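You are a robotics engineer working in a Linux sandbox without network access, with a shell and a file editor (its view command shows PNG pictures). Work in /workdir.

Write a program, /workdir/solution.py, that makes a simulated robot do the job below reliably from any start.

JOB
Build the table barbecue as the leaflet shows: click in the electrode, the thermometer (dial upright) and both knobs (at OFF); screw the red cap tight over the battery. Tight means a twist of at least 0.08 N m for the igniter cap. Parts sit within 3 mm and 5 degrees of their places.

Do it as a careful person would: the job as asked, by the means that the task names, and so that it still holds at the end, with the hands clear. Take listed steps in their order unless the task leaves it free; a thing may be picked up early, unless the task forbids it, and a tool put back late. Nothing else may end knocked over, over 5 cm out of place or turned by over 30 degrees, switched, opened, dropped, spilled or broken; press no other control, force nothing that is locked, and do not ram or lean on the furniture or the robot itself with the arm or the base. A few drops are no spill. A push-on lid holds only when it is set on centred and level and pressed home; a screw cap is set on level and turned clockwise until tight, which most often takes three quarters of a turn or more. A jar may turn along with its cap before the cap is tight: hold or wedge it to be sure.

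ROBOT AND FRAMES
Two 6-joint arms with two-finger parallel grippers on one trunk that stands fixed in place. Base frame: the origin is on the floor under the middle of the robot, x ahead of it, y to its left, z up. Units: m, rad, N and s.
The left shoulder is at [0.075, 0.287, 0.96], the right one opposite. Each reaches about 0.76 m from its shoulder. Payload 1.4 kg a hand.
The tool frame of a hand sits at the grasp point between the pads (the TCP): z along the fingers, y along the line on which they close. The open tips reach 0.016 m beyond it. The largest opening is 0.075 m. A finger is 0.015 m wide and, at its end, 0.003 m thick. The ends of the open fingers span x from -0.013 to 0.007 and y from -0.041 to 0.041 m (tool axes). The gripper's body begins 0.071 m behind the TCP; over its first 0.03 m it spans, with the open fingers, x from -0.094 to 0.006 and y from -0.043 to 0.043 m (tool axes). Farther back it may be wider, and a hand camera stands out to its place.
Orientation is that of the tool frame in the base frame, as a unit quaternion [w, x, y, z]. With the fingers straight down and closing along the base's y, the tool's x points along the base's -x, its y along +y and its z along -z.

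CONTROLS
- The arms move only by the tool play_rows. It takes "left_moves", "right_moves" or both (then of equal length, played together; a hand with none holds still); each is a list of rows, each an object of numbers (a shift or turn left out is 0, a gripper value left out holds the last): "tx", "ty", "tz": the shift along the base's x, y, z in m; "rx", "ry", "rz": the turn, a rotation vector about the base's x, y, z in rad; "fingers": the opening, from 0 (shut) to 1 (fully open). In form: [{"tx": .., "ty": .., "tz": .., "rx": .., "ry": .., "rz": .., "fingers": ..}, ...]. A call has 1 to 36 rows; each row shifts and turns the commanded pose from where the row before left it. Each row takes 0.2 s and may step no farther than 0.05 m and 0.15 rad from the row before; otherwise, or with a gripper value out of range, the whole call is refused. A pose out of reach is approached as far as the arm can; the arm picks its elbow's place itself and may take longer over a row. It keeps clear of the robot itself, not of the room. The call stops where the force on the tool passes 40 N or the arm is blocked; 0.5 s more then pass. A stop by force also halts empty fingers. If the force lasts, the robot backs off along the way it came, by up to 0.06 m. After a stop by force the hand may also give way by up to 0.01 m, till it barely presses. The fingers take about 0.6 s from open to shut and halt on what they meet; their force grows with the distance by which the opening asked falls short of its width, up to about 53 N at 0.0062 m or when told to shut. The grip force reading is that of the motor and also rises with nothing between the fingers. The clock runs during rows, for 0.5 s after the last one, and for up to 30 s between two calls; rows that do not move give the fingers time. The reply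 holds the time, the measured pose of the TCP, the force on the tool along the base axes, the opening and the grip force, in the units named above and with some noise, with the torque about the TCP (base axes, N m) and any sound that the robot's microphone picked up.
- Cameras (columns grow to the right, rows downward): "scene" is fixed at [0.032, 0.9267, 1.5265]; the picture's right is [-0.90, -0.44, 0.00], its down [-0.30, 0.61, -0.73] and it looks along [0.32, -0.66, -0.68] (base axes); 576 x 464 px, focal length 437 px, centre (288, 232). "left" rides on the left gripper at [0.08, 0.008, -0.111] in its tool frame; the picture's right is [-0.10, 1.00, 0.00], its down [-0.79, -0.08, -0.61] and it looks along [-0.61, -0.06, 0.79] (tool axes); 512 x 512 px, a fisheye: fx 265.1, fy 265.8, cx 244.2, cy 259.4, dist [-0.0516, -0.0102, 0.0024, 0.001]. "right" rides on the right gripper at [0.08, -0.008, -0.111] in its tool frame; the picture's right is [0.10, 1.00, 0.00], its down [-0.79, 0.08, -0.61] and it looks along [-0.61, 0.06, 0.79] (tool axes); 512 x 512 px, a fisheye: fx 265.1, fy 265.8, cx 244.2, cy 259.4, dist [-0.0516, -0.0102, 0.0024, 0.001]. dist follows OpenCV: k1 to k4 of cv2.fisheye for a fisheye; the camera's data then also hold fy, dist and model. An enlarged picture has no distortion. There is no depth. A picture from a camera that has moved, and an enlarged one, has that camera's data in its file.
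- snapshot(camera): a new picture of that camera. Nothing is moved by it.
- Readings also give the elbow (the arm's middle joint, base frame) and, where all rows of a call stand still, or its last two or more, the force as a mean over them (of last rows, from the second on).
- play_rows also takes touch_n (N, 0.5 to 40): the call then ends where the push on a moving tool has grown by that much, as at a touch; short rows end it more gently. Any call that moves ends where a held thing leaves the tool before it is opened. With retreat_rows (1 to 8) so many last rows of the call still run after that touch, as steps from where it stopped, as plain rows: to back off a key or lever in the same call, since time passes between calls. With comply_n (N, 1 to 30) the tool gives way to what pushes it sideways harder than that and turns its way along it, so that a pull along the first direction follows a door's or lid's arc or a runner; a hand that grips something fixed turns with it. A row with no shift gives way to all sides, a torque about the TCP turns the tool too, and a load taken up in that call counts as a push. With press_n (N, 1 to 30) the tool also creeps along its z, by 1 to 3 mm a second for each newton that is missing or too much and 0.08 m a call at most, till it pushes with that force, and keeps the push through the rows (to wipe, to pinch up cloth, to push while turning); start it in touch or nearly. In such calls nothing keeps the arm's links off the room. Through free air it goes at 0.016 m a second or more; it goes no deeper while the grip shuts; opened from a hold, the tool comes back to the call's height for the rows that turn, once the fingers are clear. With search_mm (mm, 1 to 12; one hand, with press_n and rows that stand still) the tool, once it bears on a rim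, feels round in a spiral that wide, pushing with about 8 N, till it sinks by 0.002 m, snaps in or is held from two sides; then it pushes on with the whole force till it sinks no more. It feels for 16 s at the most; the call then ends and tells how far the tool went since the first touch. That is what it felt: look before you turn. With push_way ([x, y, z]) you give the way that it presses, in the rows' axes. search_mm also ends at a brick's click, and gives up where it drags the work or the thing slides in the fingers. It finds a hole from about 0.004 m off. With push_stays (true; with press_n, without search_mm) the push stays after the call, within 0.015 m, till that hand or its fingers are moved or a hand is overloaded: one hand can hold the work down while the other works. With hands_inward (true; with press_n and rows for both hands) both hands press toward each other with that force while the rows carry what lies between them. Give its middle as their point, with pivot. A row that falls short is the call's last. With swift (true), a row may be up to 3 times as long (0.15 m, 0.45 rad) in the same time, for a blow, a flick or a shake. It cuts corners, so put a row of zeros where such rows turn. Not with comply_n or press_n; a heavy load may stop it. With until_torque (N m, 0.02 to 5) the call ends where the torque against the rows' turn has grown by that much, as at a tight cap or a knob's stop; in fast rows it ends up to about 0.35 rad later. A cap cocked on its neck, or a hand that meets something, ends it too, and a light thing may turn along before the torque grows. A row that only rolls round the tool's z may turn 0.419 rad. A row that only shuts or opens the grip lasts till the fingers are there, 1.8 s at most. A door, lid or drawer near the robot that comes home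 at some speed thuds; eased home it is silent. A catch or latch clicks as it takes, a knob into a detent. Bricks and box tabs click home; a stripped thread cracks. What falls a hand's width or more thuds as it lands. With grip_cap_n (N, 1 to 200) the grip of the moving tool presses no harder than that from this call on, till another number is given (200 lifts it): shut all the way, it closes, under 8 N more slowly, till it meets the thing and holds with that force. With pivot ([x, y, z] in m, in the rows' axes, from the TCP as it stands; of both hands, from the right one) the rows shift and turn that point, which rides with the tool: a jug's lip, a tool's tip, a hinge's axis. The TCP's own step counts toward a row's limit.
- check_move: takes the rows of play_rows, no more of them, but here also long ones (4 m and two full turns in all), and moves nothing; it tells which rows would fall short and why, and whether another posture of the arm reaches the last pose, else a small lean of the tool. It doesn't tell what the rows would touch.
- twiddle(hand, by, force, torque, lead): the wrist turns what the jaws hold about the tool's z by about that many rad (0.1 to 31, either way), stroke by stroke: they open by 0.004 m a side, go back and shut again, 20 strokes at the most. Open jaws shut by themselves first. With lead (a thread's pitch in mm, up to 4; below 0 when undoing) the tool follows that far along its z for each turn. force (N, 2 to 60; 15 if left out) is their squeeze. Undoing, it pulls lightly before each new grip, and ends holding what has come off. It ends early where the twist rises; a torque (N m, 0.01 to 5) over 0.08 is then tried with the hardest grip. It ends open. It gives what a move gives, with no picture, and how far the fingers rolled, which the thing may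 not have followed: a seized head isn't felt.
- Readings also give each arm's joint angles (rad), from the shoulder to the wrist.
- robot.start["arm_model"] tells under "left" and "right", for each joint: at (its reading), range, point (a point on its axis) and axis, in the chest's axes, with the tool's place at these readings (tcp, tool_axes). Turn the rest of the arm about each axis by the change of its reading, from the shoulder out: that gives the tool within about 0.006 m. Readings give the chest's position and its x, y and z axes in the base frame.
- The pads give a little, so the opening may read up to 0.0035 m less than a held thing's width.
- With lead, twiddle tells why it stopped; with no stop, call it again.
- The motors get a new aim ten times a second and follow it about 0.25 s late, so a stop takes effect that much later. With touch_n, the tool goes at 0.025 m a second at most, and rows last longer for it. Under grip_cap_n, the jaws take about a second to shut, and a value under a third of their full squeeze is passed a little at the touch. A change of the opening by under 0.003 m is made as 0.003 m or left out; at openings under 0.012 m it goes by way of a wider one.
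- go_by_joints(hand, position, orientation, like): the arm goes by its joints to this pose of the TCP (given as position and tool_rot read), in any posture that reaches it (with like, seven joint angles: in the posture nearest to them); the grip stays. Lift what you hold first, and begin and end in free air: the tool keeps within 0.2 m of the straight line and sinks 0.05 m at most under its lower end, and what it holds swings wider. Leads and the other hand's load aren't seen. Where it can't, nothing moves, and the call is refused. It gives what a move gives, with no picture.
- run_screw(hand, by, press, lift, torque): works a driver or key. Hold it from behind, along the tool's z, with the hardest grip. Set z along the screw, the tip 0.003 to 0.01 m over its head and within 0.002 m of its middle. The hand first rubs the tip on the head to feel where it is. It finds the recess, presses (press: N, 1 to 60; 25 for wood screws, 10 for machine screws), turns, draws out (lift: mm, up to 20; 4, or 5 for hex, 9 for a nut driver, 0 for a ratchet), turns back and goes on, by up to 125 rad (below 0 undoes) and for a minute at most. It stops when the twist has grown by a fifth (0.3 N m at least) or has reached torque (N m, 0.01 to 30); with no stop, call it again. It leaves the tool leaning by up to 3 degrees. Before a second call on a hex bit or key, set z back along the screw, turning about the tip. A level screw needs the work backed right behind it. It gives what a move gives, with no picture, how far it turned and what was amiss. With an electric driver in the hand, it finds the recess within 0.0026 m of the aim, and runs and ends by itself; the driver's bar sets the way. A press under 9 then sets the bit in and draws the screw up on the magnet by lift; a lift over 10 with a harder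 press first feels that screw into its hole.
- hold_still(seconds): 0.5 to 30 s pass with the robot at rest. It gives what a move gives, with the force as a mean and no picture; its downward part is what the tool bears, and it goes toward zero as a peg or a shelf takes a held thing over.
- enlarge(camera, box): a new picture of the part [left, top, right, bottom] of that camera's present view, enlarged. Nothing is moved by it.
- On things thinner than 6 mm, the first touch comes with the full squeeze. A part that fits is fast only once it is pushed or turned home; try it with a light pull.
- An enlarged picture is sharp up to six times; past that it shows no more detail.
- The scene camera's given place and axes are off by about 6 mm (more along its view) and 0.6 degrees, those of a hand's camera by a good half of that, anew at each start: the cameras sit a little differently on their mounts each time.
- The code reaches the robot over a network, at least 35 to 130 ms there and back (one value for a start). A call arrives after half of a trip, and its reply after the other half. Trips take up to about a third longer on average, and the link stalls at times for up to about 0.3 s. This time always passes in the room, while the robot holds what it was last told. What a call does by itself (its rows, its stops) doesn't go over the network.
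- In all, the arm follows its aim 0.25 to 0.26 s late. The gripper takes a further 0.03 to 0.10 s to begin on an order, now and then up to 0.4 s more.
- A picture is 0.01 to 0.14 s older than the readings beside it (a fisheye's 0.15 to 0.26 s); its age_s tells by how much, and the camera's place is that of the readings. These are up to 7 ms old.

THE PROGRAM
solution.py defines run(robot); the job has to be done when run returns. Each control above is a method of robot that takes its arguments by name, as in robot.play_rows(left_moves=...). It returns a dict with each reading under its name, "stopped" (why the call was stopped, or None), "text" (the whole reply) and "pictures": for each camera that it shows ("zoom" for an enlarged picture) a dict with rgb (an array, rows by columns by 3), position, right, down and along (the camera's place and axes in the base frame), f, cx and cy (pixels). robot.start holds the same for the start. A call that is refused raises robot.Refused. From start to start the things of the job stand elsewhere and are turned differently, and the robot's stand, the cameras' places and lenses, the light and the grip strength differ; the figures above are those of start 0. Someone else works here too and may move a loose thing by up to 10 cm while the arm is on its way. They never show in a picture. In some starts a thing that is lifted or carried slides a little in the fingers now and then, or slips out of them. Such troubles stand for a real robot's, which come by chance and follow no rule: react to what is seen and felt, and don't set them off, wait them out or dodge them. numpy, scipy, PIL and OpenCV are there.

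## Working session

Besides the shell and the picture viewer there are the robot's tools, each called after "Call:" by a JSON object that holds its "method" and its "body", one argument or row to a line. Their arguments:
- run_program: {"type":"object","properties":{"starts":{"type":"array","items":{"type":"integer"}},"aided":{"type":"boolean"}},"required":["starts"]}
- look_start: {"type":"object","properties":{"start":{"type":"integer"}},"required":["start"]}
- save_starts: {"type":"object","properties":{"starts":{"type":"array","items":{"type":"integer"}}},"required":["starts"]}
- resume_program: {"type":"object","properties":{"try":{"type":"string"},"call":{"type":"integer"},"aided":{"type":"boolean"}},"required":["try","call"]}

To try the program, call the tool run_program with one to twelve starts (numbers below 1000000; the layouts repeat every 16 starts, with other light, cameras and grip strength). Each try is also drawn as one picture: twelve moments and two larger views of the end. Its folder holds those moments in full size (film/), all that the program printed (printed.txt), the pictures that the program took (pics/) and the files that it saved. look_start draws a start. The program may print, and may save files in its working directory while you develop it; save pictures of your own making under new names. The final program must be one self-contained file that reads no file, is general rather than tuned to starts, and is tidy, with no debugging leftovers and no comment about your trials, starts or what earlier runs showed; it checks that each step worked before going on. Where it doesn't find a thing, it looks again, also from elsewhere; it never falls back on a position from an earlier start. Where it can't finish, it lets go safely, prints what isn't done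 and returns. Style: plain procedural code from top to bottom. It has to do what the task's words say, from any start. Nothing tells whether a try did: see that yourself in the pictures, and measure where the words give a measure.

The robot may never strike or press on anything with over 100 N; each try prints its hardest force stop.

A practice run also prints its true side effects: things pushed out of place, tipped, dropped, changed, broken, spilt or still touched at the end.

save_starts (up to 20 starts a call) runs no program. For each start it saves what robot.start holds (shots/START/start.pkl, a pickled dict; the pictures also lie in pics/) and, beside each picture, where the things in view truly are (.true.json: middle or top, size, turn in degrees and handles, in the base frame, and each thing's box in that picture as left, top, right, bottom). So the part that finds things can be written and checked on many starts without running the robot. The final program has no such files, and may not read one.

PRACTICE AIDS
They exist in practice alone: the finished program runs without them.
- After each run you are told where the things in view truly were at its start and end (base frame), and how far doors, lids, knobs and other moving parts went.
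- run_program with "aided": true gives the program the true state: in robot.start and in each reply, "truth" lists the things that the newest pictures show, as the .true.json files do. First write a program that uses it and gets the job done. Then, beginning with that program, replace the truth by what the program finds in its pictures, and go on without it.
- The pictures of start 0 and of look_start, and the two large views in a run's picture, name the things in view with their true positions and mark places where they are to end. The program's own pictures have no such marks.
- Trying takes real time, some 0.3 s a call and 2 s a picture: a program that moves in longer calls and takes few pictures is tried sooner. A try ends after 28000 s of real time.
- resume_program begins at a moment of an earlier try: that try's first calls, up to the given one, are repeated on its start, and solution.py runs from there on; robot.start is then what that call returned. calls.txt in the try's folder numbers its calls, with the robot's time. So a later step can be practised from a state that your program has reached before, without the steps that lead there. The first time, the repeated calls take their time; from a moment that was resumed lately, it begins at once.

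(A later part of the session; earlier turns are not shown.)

View /workdir/v/a.png

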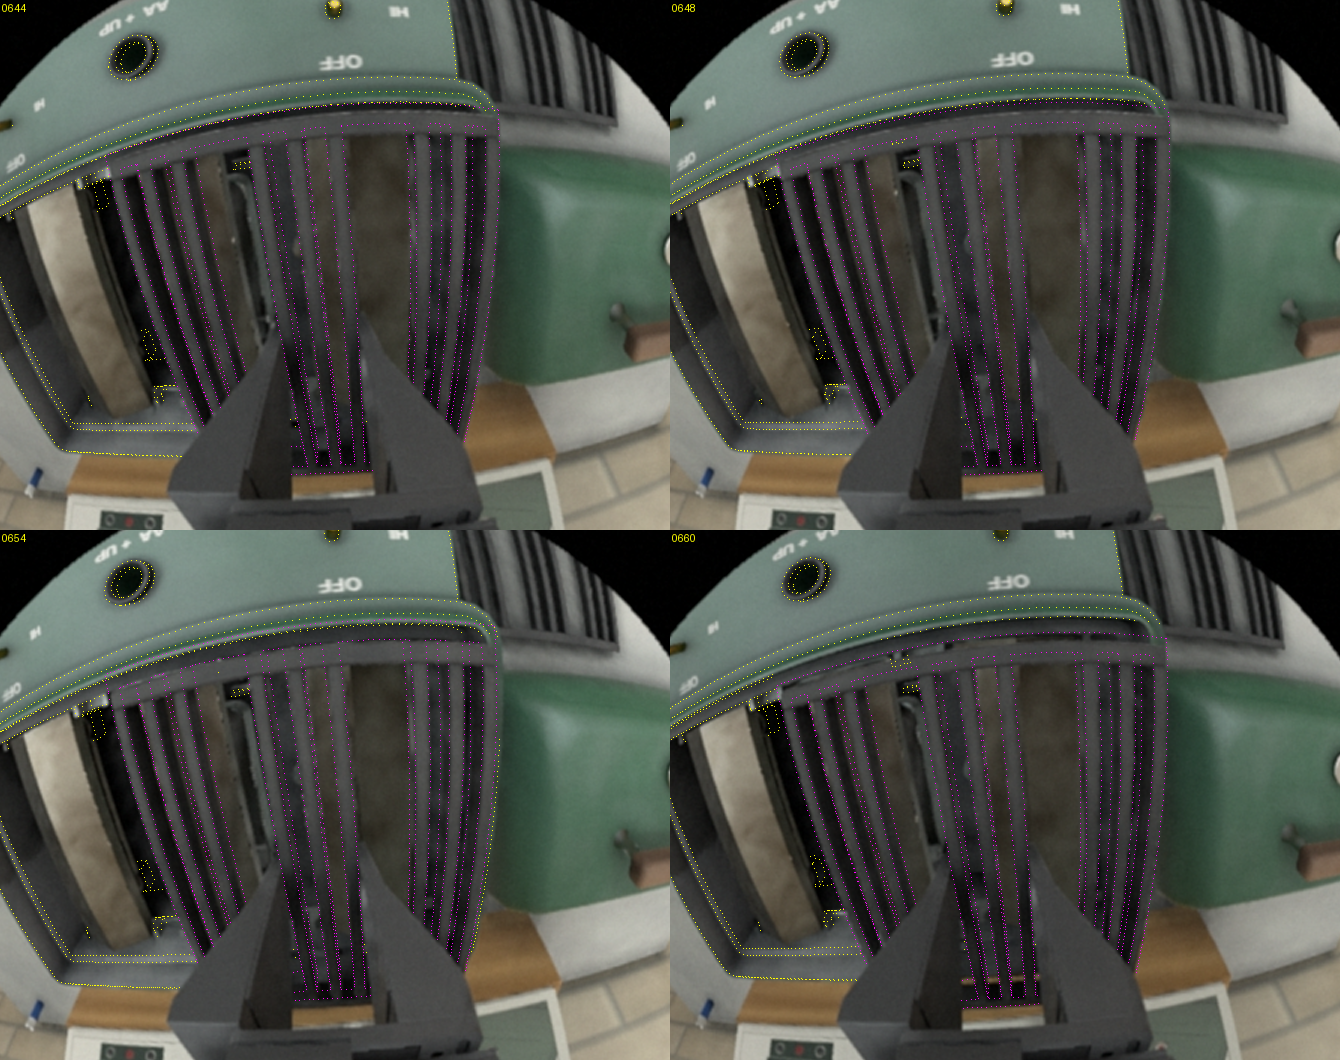

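```bash
cd /workdir && wc -l src/*.py
```

```text
   108 src/a_base.py
   110 src/b_mesh.py
   237 src/c_models.py
   192 src/d_fit.py
    85 src/e_arm.py
   225 src/f_world.py
   269 src/g_motion.py
   143 src/h_sight.py
   353 src/i_find.py
   231 src/j_plan.py
   227 src/k_handle.py
    83 src/l_turn.py
   181 src/m_job.py
  2444 total
```

```bash
cd /workdir && cat src/a_base.py src/b_mesh.py src/c_models.py
```

```text
"""Builds the table barbecue with two soft arms, guided by the hand cameras."""
import functools
import itertools

import cv2
import numpy as np
from scipy.spatial import ConvexHull, cKDTree
from scipy.spatial.transform import Rotation

cv2.setNumThreads(1)
MM = 0.001
DEG = np.pi / 180
UP = np.array([0.0, 0.0, 1.0])

# ---------------------------------------------------------------- poses


def rot_x(a):
    c, s = np.cos(a), np.sin(a)
    return np.array([[1, 0, 0], [0, c, -s], [0, s, c]])


def rot_y(a):
    c, s = np.cos(a), np.sin(a)
    return np.array([[c, 0, s], [0, 1, 0], [-s, 0, c]])


def rot_z(a):
    c, s = np.cos(a), np.sin(a)
    return np.array([[c, -s, 0], [s, c, 0], [0, 0, 1]])


def rot(vector):
    return cv2.Rodrigues(np.asarray(vector, float))[0]


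def rotvec(R):
    return Rotation.from_matrix(R).as_rotvec()


def pose(R=np.eye(3), p=(0, 0, 0)):
    T = np.eye(4)
    T[:3, :3] = R
    T[:3, 3] = p
    return T


def shift(x, y, z):
    return pose(p=(x, y, z))


def spin(a):
    return pose(rot_z(a))


def raised(T, height):
    return shift(0, 0, height) @ T


def inverse(T):
    return np.linalg.inv(T)


def carry(T, points):
    """Points moved by a pose, or by each of a stack of poses."""
    moved = np.atleast_2d(points) @ np.swapaxes(T[..., :3, :3], -1, -2) + T[..., None, :3, 3]
    return moved if np.ndim(points) > 1 else moved[..., 0, :]


def nudge(T, step):
    """T shifted by step[:3] and turned by step[3:] about its origin, both in the outer axes."""
    return pose(rot(step[3:]) @ T[:3, :3], T[:3, 3] + step[:3])


def step_to(A, B):
    """The step for which nudge(A, step) is B."""
    return np.r_[B[:3, 3] - A[:3, 3], rotvec(B[:3, :3] @ A[:3, :3].T)]


def skew(v):
    return np.array([[0, -v[2], v[1]], [v[2], 0, -v[0]], [-v[1], v[0], 0]])


def norm(v):
    return np.linalg.norm(v, axis=-1)


def unit(v):
    return v / (norm(v)[..., None] + 1e-12)


def wrap(a):
    return (a + np.pi) % (2 * np.pi) - np.pi


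def yaw_of(T):
    return np.arctan2(T[1, 0] - T[0, 1], T[0, 0] + T[1, 1])


def tilt_of(T):
    return np.arccos(np.clip(T[..., 2, 2], -1, 1))


def pointing(yaw, pitch=0.0):
    """The tool's axes with the fingers down and the camera at the back of this heading, tipped ahead by pitch."""
    return rot_z(yaw) @ rot_y(-pitch) @ np.diag([-1.0, 1.0, -1.0])


# ---------------------------------------------------------------- meshes (given in mm)

PAINTS = {"table": (140, 142, 140), "green": (62, 104, 76), "grey": (125, 130, 135), "steel": (135, 133, 128),
          "brass": (150, 115, 35), "black": (35, 36, 38), "iron": (50, 50, 52), "shade": (8, 8, 8),
          "white": (215, 215, 205),
          "red": (165, 45, 42), "blue": (30, 60, 125), "brown": (95, 82, 64), "wood": (110, 78, 60),
          "beech": (185, 140, 85), "hand": (58, 60, 64), "lime": (70, 150, 80), "paper": (215, 215, 205)}
PAINT_NUMBER = {name: i for i, name in enumerate(PAINTS)}


def tones(rgb):
    """Lightness and two tints on a log scale, so that steps do not depend on exposure or colour cast."""
    v = np.log(np.asarray(rgb, np.float32) + 14)
    r, g, b = v[..., 0], v[..., 1], v[..., 2]
    return np.stack([(r + g + b) / 3, 2 * (r - g), 2 * (b - (r + g) / 2)], -1)


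PAINT_TONES = tones(list(PAINTS.values()))


def loft(rings, paint, closed=False):
    """Skin over anticlockwise outlines; paint names one colour, or one for each band."""
    rings = np.asarray(rings, float)
    count, k = rings.shape[:2]
    bands = count if closed else count - 1
    paints = [paint] * bands if isinstance(paint, str) else paint
    faces = [(i * k + j, i * k + (j + 1) % k, (i + 1) % count * k + (j + 1) % k, (i + 1) % count * k + j)
             for i in range(bands) for j in range(k)]
    colours = [paints[i] for i in range(bands) for _ in range(k)]
    if not closed:
        for j in range((k - 1) // 2):
            quad = (j, j + 1, k - 2 - j, k - 1 - j)
            faces += [quad[::-1], tuple((count - 1) * k + q for q in quad)]
            colours += [paints[0], paints[-1]]
    return rings.reshape(-1, 3), np.array(faces), [PAINT_NUMBER[c] for c in colours]


def lathe(profile, paint, x=0, y=0, closed=False, sides=24):
    a = np.arange(sides) * 2 * np.pi / sides
    return loft([np.c_[x + r * np.cos(a), y + r * np.sin(a), np.full(sides, z)] for r, z in profile], paint, closed)


def outline(hx, hy, z, radius=0, x=0, y=0):
    """A rectangle with these half sizes, with round corners if it has a radius."""
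    turns = np.linspace(0, np.pi / 2, 5) if radius else [0]
    return [(x + sx * (hx - radius) + radius * np.cos(a + k * np.pi / 2),
             y + sy * (hy - radius) + radius * np.sin(a + k * np.pi / 2), z)
            for k, (sx, sy) in enumerate([(1, 1), (-1, 1), (-1, -1), (1, -1)]) for a in turns]


def block(x, y, hx, hy, z0, z1, paint):
    return loft([outline(hx, hy, z0, 0, x, y), outline(hx, hy, z1, 0, x, y)], paint)


def prism(section, y0, y1, paint):
    """An anticlockwise (x, z) section drawn out along y."""
    return loft([[(x, y, z) for x, z in section] for y in (y1, y0)], paint)


def turned(piece, R, offset=(0, 0, 0)):
    return piece[0] @ R.T + offset, piece[1], piece[2]


def solid(pieces):
    """One mesh in metres, with its edges; an edge is marked where the surface folds or changes colour."""
    starts = np.cumsum([0] + [len(p[0]) for p in pieces])
    points = np.vstack([p[0] for p in pieces]) * MM
    faces = np.vstack([p[1] + s for p, s in zip(pieces, starts)])
    paint = np.concatenate([p[2] for p in pieces])
    corners = points[faces]
    normals = unit(np.cross(corners[:, 2] - corners[:, 0], corners[:, 3] - corners[:, 1]))
    sides = {}
    for f, quad in enumerate(faces.tolist()):
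        for a, b in zip(quad, quad[1:] + quad[:1]):
            if a != b:
                sides.setdefault((min(a, b), max(a, b)), []).append(f)
    edges = np.array([(a, b, f[0], f[-1]) for (a, b), f in sides.items()])
    f, g = edges[:, 2], edges[:, 3]
    marked = ((normals[f] * normals[g]).sum(1) < 0.85) | (paint[f] != paint[g])
    return dict(points=points, faces=faces, paint=paint, normals=normals, edges=edges, marked=marked)


def shell(pieces, spacing=8):
    """Convex pieces for keeping clear: the planes of each, and dots along their edges."""
    planes = [np.unique(ConvexHull(points * MM).equations.round(5), axis=0) for points, _, _ in pieces]
    dots = [np.linspace(points[a], points[b], 2 + int(norm(points[a] - points[b]) / spacing))
            for points, faces, _ in pieces for quad in faces for a, b in zip(quad, np.roll(quad, 1)) if a < b]
    dots = np.vstack(dots) * MM
    kept = np.unique(np.rint(dots / (0.3 * spacing * MM)), axis=0, return_index=True)[1]
    return dict(planes=np.vstack(planes).astype(np.float32), starts=np.cumsum([0] + [len(p) for p in planes[:-1]]),
                dots=dots[kept], low=dots.min(0), high=dots.max(0))


def clearance(points, bodies, enough=0.03):
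    """The least distance, up to enough, of each set of points (..., n, 3) from bodies given as (shell, pose)."""
    flat = points.reshape(-1, 3).astype(np.float32)
    least = np.full(len(flat), enough, np.float32)
    for body, T in bodies:
        corners = carry(T, np.stack(np.meshgrid(*zip(body["low"], body["high"])), -1).reshape(-1, 3))
        near, back = np.arange(len(flat)), inverse(T).astype(np.float32)
        for k in (2, 1, 0):
            column = flat[near, k]
            near = near[(column < corners[:, k].max() + enough) & (column > corners[:, k].min() - enough)]
        for first in range(0, len(near), 4000):
            some = near[first:first + 4000]
            heights = body["planes"][:, :3] @ carry(back, flat[some]).T + body["planes"][:, 3:]
            least[some] = np.minimum(least[some], np.maximum.reduceat(heights, body["starts"]).min(0))
    return least.reshape(points.shape[:-1]).min(-1)


# ---------------------------------------------------------------- the hand's shape, in the tool's axes

# z, then the edges in x, then the inner and the outer face beyond half the opening
FINGER = [(-65, -89.3, 6, 4.1, 23.4), (-55, -81.2, 6.1, 3.5, 24.9), (-40, -54.2, 6.2, 2.6, 18.9),
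          (-25, -39.1, 6.3, 1.6, 12.5), (-12, -28.1, 6.4, 0.8, 7.3), (0, -17.4, 6.5, 0.5, 5.25), (14, -4, 6.5, 0.1, 3),
          (16, -3, 4.5, 0, 2.2)]
WIDEST = 0.075
WRIST_PIECES = [block(-44, 0, 50, 43, -101, -66, "hand"), lathe([(31, -215), (31, -101)], "hand", -44, sides=8),
                block(35, 0, 50, 8, -138, -124, "hand"), block(90, 0, 16, 22, -142, -106, "hand")]


def finger_pieces(gap, first=0, last=len(FINGER)):
    rings = np.array([[(b, o, z), (a, o, z), (a, i, z), (b, i, z)] for z, a, b, i, o in FINGER[first:last]], float)
    rings[..., 1] += gap / MM / 2
    return [loft(rings, "hand"), loft(rings[:, ::-1] * (1, -1, 1), "hand")]


@functools.cache
def hand_shape(gap):
    fingers = finger_pieces(gap, 0, 3) + finger_pieces(gap, 2, 5) + finger_pieces(gap, 4)
    body = shell(fingers + WRIST_PIECES, 18)
    body["dots"] = np.vstack([body["dots"][body["dots"][:, 2] < -0.03], shell(fingers[2:], 7)["dots"]])
    return dict(mesh=solid(finger_pieces(gap) + WRIST_PIECES[:2]), shell=body,
                hull=body["dots"][ConvexHull(body["dots"]).vertices])


def hand_at(gap):
    return hand_shape(round(float(min(gap, WIDEST)) * 2, 3) / 2)


# ---------------------------------------------------------------- the things, each upright on z = 0


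def tube(profile, paint, height, sides=16):
    return turned(lathe(profile, paint, sides=sides), rot_x(-np.pi / 2), (0, 0, height))


def firebox_pieces():
    """The panel is at -y; the origin lies under the middle of the box."""
    body = loft([outline(125.5, 81.4, 27, 10.4), outline(130.5, 86, 104, 12.4), outline(136, 91, 104, 16.4),
                 outline(136, 91, 108, 16.4), outline(130, 85, 108, 10.4), outline(130, 85, 115, 10.4),
                 outline(126, 81.1, 118, 6.4), outline(126, 81.1, 97.5, 6.4), outline(120, 75, 97.5, 1),
                 outline(120, 75, 29.5, 1)], ["green"] * 6 + ["grey"] * 3)
    walls = [block(0, 0, 126, 82, 0, 29.5, "green")]
    fittings = [block(0, -121.8, 125, 30.2, 46, 95, "green"),
                lathe([(10.7, 95), (10.7, 99.8), (7.3, 99.8), (7.3, 95)], "black", 0, -122, sides=16),
                lathe([(5.9, 29.5), (5.9, 39.3)], "steel", -52, 0, sides=16),
                lathe([(2, 39.3), (2, 47), (1, 49)], "brass", -52, 0, sides=10)]
    for s in (-1, 1):
        walls += [loft([outline(3, 82, 29.5, 0, s * 123), outline(5.2, 86, 97.5, 0, s * 125.2)], "green"),
                  block(0, s * 80.5, 126, 5.5, 29.5, 97.5, "green"),
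                  block(s * 128, 0, 2, 85, 97.5, 118, "green"), block(0, s * 83, 130, 2, 97.5, 118, "green"),
                  block(s * 131, 0, 5, 91, 103, 108, "green"), block(0, s * 86, 136, 5, 103, 108, "green")]
        fittings += [lathe([(2.6, 95), (2.6, 106.7), (1.4, 109.2)], "brass", s * 80, -122, sides=12),
                     lathe([(3.3, 41), (3.3, 48.6), (2.1, 51.6)], "brass", s * 80, -57, sides=12),
                     lathe([(2.25, 41), (2.25, 49.2), (1.1, 51.7)], "steel", s * 80, 57, sides=8),
                     block(0, s * 72.4, 120, 3.3, 68.6, 68.7, "steel")]
        for e in (-1, 1):
            fittings += [block(s * 80, e * 57.1, 10.8, 8.9, 29.5, 41, "grey"),
                         block(s * 25.9, 1.1 + e * 53.9, 6.4, 1.25, 29.5, 37.6, "steel"),
                         block(s * 31.1, 1.1 + e * 48.7, 1.25, 6.4, 29.5, 37.6, "steel")]
            fittings += [prism([(e * x, 81.4), (e * x - 3, 77.4), (e * x - 3, 68.7), (e * x + 3, 68.7), (e * x + 3, 77.4)],
                               s * 72.4 - 3.3, s * 72.4 + 3.3, "steel") for x in (29.1, 50.9, 109.1)]
    return [body] + fittings, walls + fittings


def stand_pieces():
    foot = block(0, 0, 66.7, 215, 0, 89, "beech")
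    leaflet = turned(block(0, 0, 1.5, 205, 0, 292.4, "paper"), rot_y(0.286), (-67, 0, 90))
    behind = prism([(-72, 0), (66, 0), (66, 375), (12, 375), (-72, 90)], -217, 217, "beech")
    return [foot, leaflet], [behind]


def rack_pieces():
    wood = block(0, 0, 25, 55, 0, 24, "beech")
    return [wood] + [lathe([(r, 24), (r, 24.1)], "black", 0, y, sides=12) for r, y in ((2.5, -29), (7, 31))], [wood]


def electrode_pieces():
    return ([lathe([(5.7, 0), (6.2, 0.6), (6.2, 20.8), (3, 23.9)], "white", sides=20),
             lathe([(1, 23.9), (1, 28.9)], "grey", sides=6)],
            [lathe([(6.4, 0), (6.4, 21), (1, 29)], "white", sides=12)])


def cup_pieces():
    def bowl(inset, floor, radius, angles):
        return [outline(28 - inset - radius * (1 - np.sin(a)), 49.8 - inset - radius * (1 - np.sin(a)),
                        floor + radius * (1 - np.cos(a)), 7.2 - inset - radius * (1 - np.sin(a))) for a in angles]

    bends = np.radians([0, 22, 45, 67, 90])
    rim = [outline(28 - inset, 49.8 - inset, 22.6, 7.2 - inset) for inset in (0, 0.7)]
    return ([loft(bowl(0, 0, 5, bends) + rim + bowl(0.7, 1, 4, bends[::-1]), "steel")],
            [block(0, 0, 28, 49.8, 0, 22.6, "steel")])


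def burner_pieces():
    """The brass end is at -y."""
    rings = [lathe([(9.7, 0), (9.7, 1.7), (inner, 1.7), (inner, 0)], "steel", 0, y, True, 16)
             for inner, y in ((4.6, -57), (3.1, 57))]
    body = tube([(6.1, -48), (8.2, -45.6), (8.9, -44.2), (8.9, -27.3), (8.2, -27.2), (8.2, 45.6), (6.1, 48)],
                ["brown", "brass", "brass", "brass", "brown", "brown"], 13)
    return (rings + [block(0, 0, 9.95, 48.6, 0, 3.5, "brown"), body],
            [block(0, 0, 10, 48.5, 0, 22, "brown"), block(0, 0, 9.7, 66.7, 0, 3, "steel")])


def tent_pieces():
    roof = [(0, 22), (-25, 9.6), (-25, 0), (-22.5, 0), (-22.5, 7), (0, 18.5), (22.5, 7), (22.5, 0), (25, 0), (25, 9.6)]
    points, faces, paint = prism(roof, -74, 74, "brown")
    ends = np.array([(0, 1, 4, 5), (1, 2, 3, 4), (5, 6, 9, 0), (6, 7, 8, 9)])
    faces = np.vstack([faces[:10], ends[:, ::-1], ends + 10])
    return [(points, faces, paint[:1] * len(faces))], [prism(roof[:3] + roof[-2:], -74, 74, "brown")]


def grate_pieces():
    ends = [block(0, s * 76.3, 62, 3.2, 0, 13, "iron") for s in (-1, 1)]
    bars = [block(x, 0, 2.4, 73.1, 0.8, 12.8, "iron") for x in (-59.7, -48.4, -37, -11.4, 0, 11.4, 37, 48.4, 59.7)]
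    top_lit = [PAINT_NUMBER["shade"]] * 5 + [PAINT_NUMBER["iron"]]
    shadows = [block(x, 0, 12, 75, 0.9, 1, "iron") for x in (-48.4, 0, 48.4)]
    groups = [block(x, 0, 13.8, 73.1, 0, 13, "iron") for x in (-48.4, 0, 48.4)]
    return [(points, faces, top_lit) for points, faces, _ in ends + bars] + shadows, ends + groups


def knob_pieces():
    """The white mark points along +y."""
    return ([lathe([(18, 0), (18, 4.5), (14.6, 5.5), (15, 21.9)], "black", sides=32),
             block(0, 7, 1.8, 6.1, 23.6, 23.7, "white")], [lathe([(18, 0), (18, 24)], "black", sides=12)])


def battery_pieces():
    return ([lathe([(7.1, 0), (7.1, 33.6), (7.1, 48.5)], ["blue", "steel"]),
             lathe([(2.75, 48.5), (2.75, 50.2)], "steel", sides=12)], [lathe([(7.3, 0), (7.3, 50)], "blue", sides=12)])


def cap_pieces():
    return [lathe([(14.7, 1.5), (14.7, 21.3)], "red", sides=32)], [lathe([(15.3, 0), (15.3, 24)], "red", sides=12)]


def hood_pieces():
    """The thermometer's hole is at -y."""
    bends = np.radians([0, 15, 30, 45, 60, 72, 82, 89.9])
    dome = loft([outline(100.4 + 34.1 * np.cos(t) ** 0.8, 54.4 + 34.8 * np.cos(t) ** 0.8, 63.4 * np.sin(t) ** 0.9, 9 + 12 * t)
                 for t in bends], "green")
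    grommet = lathe([(12.2, 63.4), (12.2, 67.7), (11.4, 68.8), (5, 68.8), (2.8, 66.5), (2.79, 66.5)],
                    ["green", "steel", "steel", "steel", "black"], 0, -38)
    handle = turned(prism([p[:2] for p in outline(9.8, 7.6, 0, 2, 12.4, 97.8)], -60.3, 60.3, "wood"), rot_z(np.pi / 2))
    posts = [lathe([(5, 63.4), (5, 90.2)], "steel", s * 48, 12.4, sides=12) for s in (-1, 1)]
    rough = loft([outline(135, 89.5, 0), outline(133, 88, 25), outline(122, 76, 54), outline(108, 62, 64)], "green")
    return [dome, grommet, handle] + posts, [rough, block(0, -38, 12, 12, 63, 69, "steel"), block(0, 12.4, 60.5, 10, 90, 106, "wood")] + posts


def thermometer_pieces():
    """The top of the dial is at +y."""
    arc = [(r * np.cos(a), r * np.sin(a)) for r, way in ((16.15, 1), (13.85, -1)) for a in np.linspace(0.79, 1.49, 4)[::way]]
    return ([lathe([(0.5, -0.8), (2.55, 3.2), (2.55, 24.25)], "steel", sides=12),
             lathe([(20, 24.25), (20, 34.25), (18.6, 36), (16.9, 36), (16.89, 36)], ["steel"] * 3 + ["black"], sides=32),
             turned(block(7.6, 0, 6.1, 0.6, 36, 36.1, "red"), rot_z(-2.4)),
             lathe([(1.5, 36), (1.5, 36.15)], "white", sides=8),
             loft([[(x, y, z) for x, y in arc] for z in (36, 36.05)], "lime")],
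            [lathe([(2.5, 0), (2.5, 24)], "steel", sides=6), lathe([(20.3, 24), (20.3, 36)], "steel", sides=16)])


def pad_middle(pitch, overlap):
    """The point of the pad that lies this far over the lowest point of a finger that is tipped by pitch."""
    x, z = np.meshgrid(np.arange(-14, 7, 0.2), np.arange(-10, 16.1, 0.2))
    levels, back, front = np.array(FINGER)[:, :3].T
    pad = np.stack([x, 0 * x, z], -1)[(x >= np.interp(z, levels, back)) & (x <= np.interp(z, levels, front))]
    heights = pad @ pointing(0, pitch)[2]
    return pad[abs(heights - heights.min() - overlap) < 0.2].mean(0) * MM


def grips(points, yaws, pitches, overlap, width, tilt=0, roll=0, price=0):
    """Ways to hold a thing by these points as it lies tilted by tilt; the fingertips pass the point by overlap."""
    ways = []
    for pitch in pitches:
        pad = pad_middle(pitch * DEG, overlap)
        for (point, extra), yaw in itertools.product(points, yaws):
            R = rot_y(-tilt * DEG) @ rot_x(roll * DEG) @ pointing(yaw * DEG, pitch * DEG)
            point = np.array(point) * MM
            ways.append((pose(R, point - R @ pad), point, width * MM, price + extra + (pitch / 50) ** 2))
    return ways


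def kind(pieces, turns=1, rests=(np.eye(4),)):
    """turns is the order of its symmetry about z; rests are the poses in which it can lie on the table."""
    return dict(mesh=solid(pieces[0]), shell=shell(pieces[1]), turns=turns, rests=rests, echoes=[])


def part(pieces, turns, ways, slack, squeeze, rests=(np.eye(4),)):
    """A thing to be handled: the ways to hold it, how much wider the fingers open, and their force."""
    facts = kind(pieces, turns, rests)
    tools, points, widths, costs = map(np.array, zip(*ways))
    return dict(facts, tools=tools, points=points, widths=widths, costs=costs, slack=slack * MM, squeeze=squeeze,
                shunned=np.zeros((2, len(costs))))


def lying(tilt, height, middle=0):
    return raised(pose(rot_y(tilt * DEG)), height * MM) @ shift(0, 0, -middle * MM)


def along(reach, height, price, count=5):
    return [((0, y, height), price * (y / reach) ** 2) for y in np.linspace(-reach, reach, count)]


ROUND = 24
LEANS, AROUND, ALONG, ACROSS = range(-40, 51, 5), range(0, 360, 15), (0, 180), (90, 270)
KINDS = {}


def describe_kinds():
    upright = np.eye(4)
    dial = [((0, 0, 30), 0)]
    handle = [((x, 12.4, 98), (x / 15) ** 2) for x in (-10, 0, 10)]
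    KINDS.update(
        firebox=kind(firebox_pieces()), stand=kind(stand_pieces()), rack=kind(rack_pieces()),
        electrode=part(electrode_pieces(), ROUND, grips([((0, 0, 14), 0)], [0], LEANS, 7, 12)
                       + grips([((0, 0, 12), 0)], ALONG, LEANS, 4.6, 12, 90), 12, 30, (upright, lying(90, 6, 12))),
        cup=part(cup_pieces(), 2, grips(along(24, 16, 0.5), [90], LEANS, 8, 55)
                 + grips([((0, 48.5, 16), 0)], ALONG, LEANS, 6, 1, price=2), 14, 6),
        burner=part(burner_pieces(), 1, grips(along(22, 4.8, 0.6), ACROSS, LEANS, 3.6, 19.8), 14, 30),
        tent=part(tent_pieces(), 2, grips(along(60, 6, 3.2, 9), [90], LEANS, 4.8, 50), 14, 25),
        grate=part(grate_pieces(), 2, grips(along(10, 8, 1) + [((x, 0, 8), 3) for x in (-48.4, 48.4)], [90], LEANS, 6.5, 27.6),
                   15, 50),
        knob=part(knob_pieces(), 1, grips([((0, 0, 16), 0)], AROUND, range(-40, 41, 10), 7, 30), 14, 50),
        battery=part(battery_pieces(), ROUND, grips([((0, 0, 44), 0)], [0], LEANS, 5.5, 14)
                     + grips([((0, 0, 30), 0)], ALONG, LEANS, 5.5, 14, 90), 16, 25, (upright, lying(90, 7, 25))),
        cap=part(cap_pieces(), ROUND, grips([((0, 0, 16), 0)], [0], LEANS, 8, 30), 14, 20),
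        hood=part(hood_pieces(), 1, grips(handle, ALONG, range(-60, 61, 5), 12, 19.6)
                  + grips(handle, ALONG, LEANS, 12, 24, roll=40, price=1), 20, 50),
        thermometer=part(thermometer_pieces(), ROUND, grips(dial, [0], range(-60, 76, 5), 6, 40)
                         + grips(dial, ALONG, range(-25, 16, 5), 7, 40, 90, price=1)
                         + grips(dial, [0], LEANS, 4.8, 40, 180), 14, 30,
                         (lying(52, 0.9), lying(90, 20, 30), lying(180, 36))))
    KINDS["grate"]["echoes"] = [shift(s * x, s * y, 0) for x, y in MM * np.array([(48.4, 0), (11.4, 0), (4.8, 0), (0, 6.4)])
                                for s in (1, -1)]
    KINDS["tent"]["echoes"] = [shift(0, y * MM, 0) for y in (-18, -9, 9, 18)]
```

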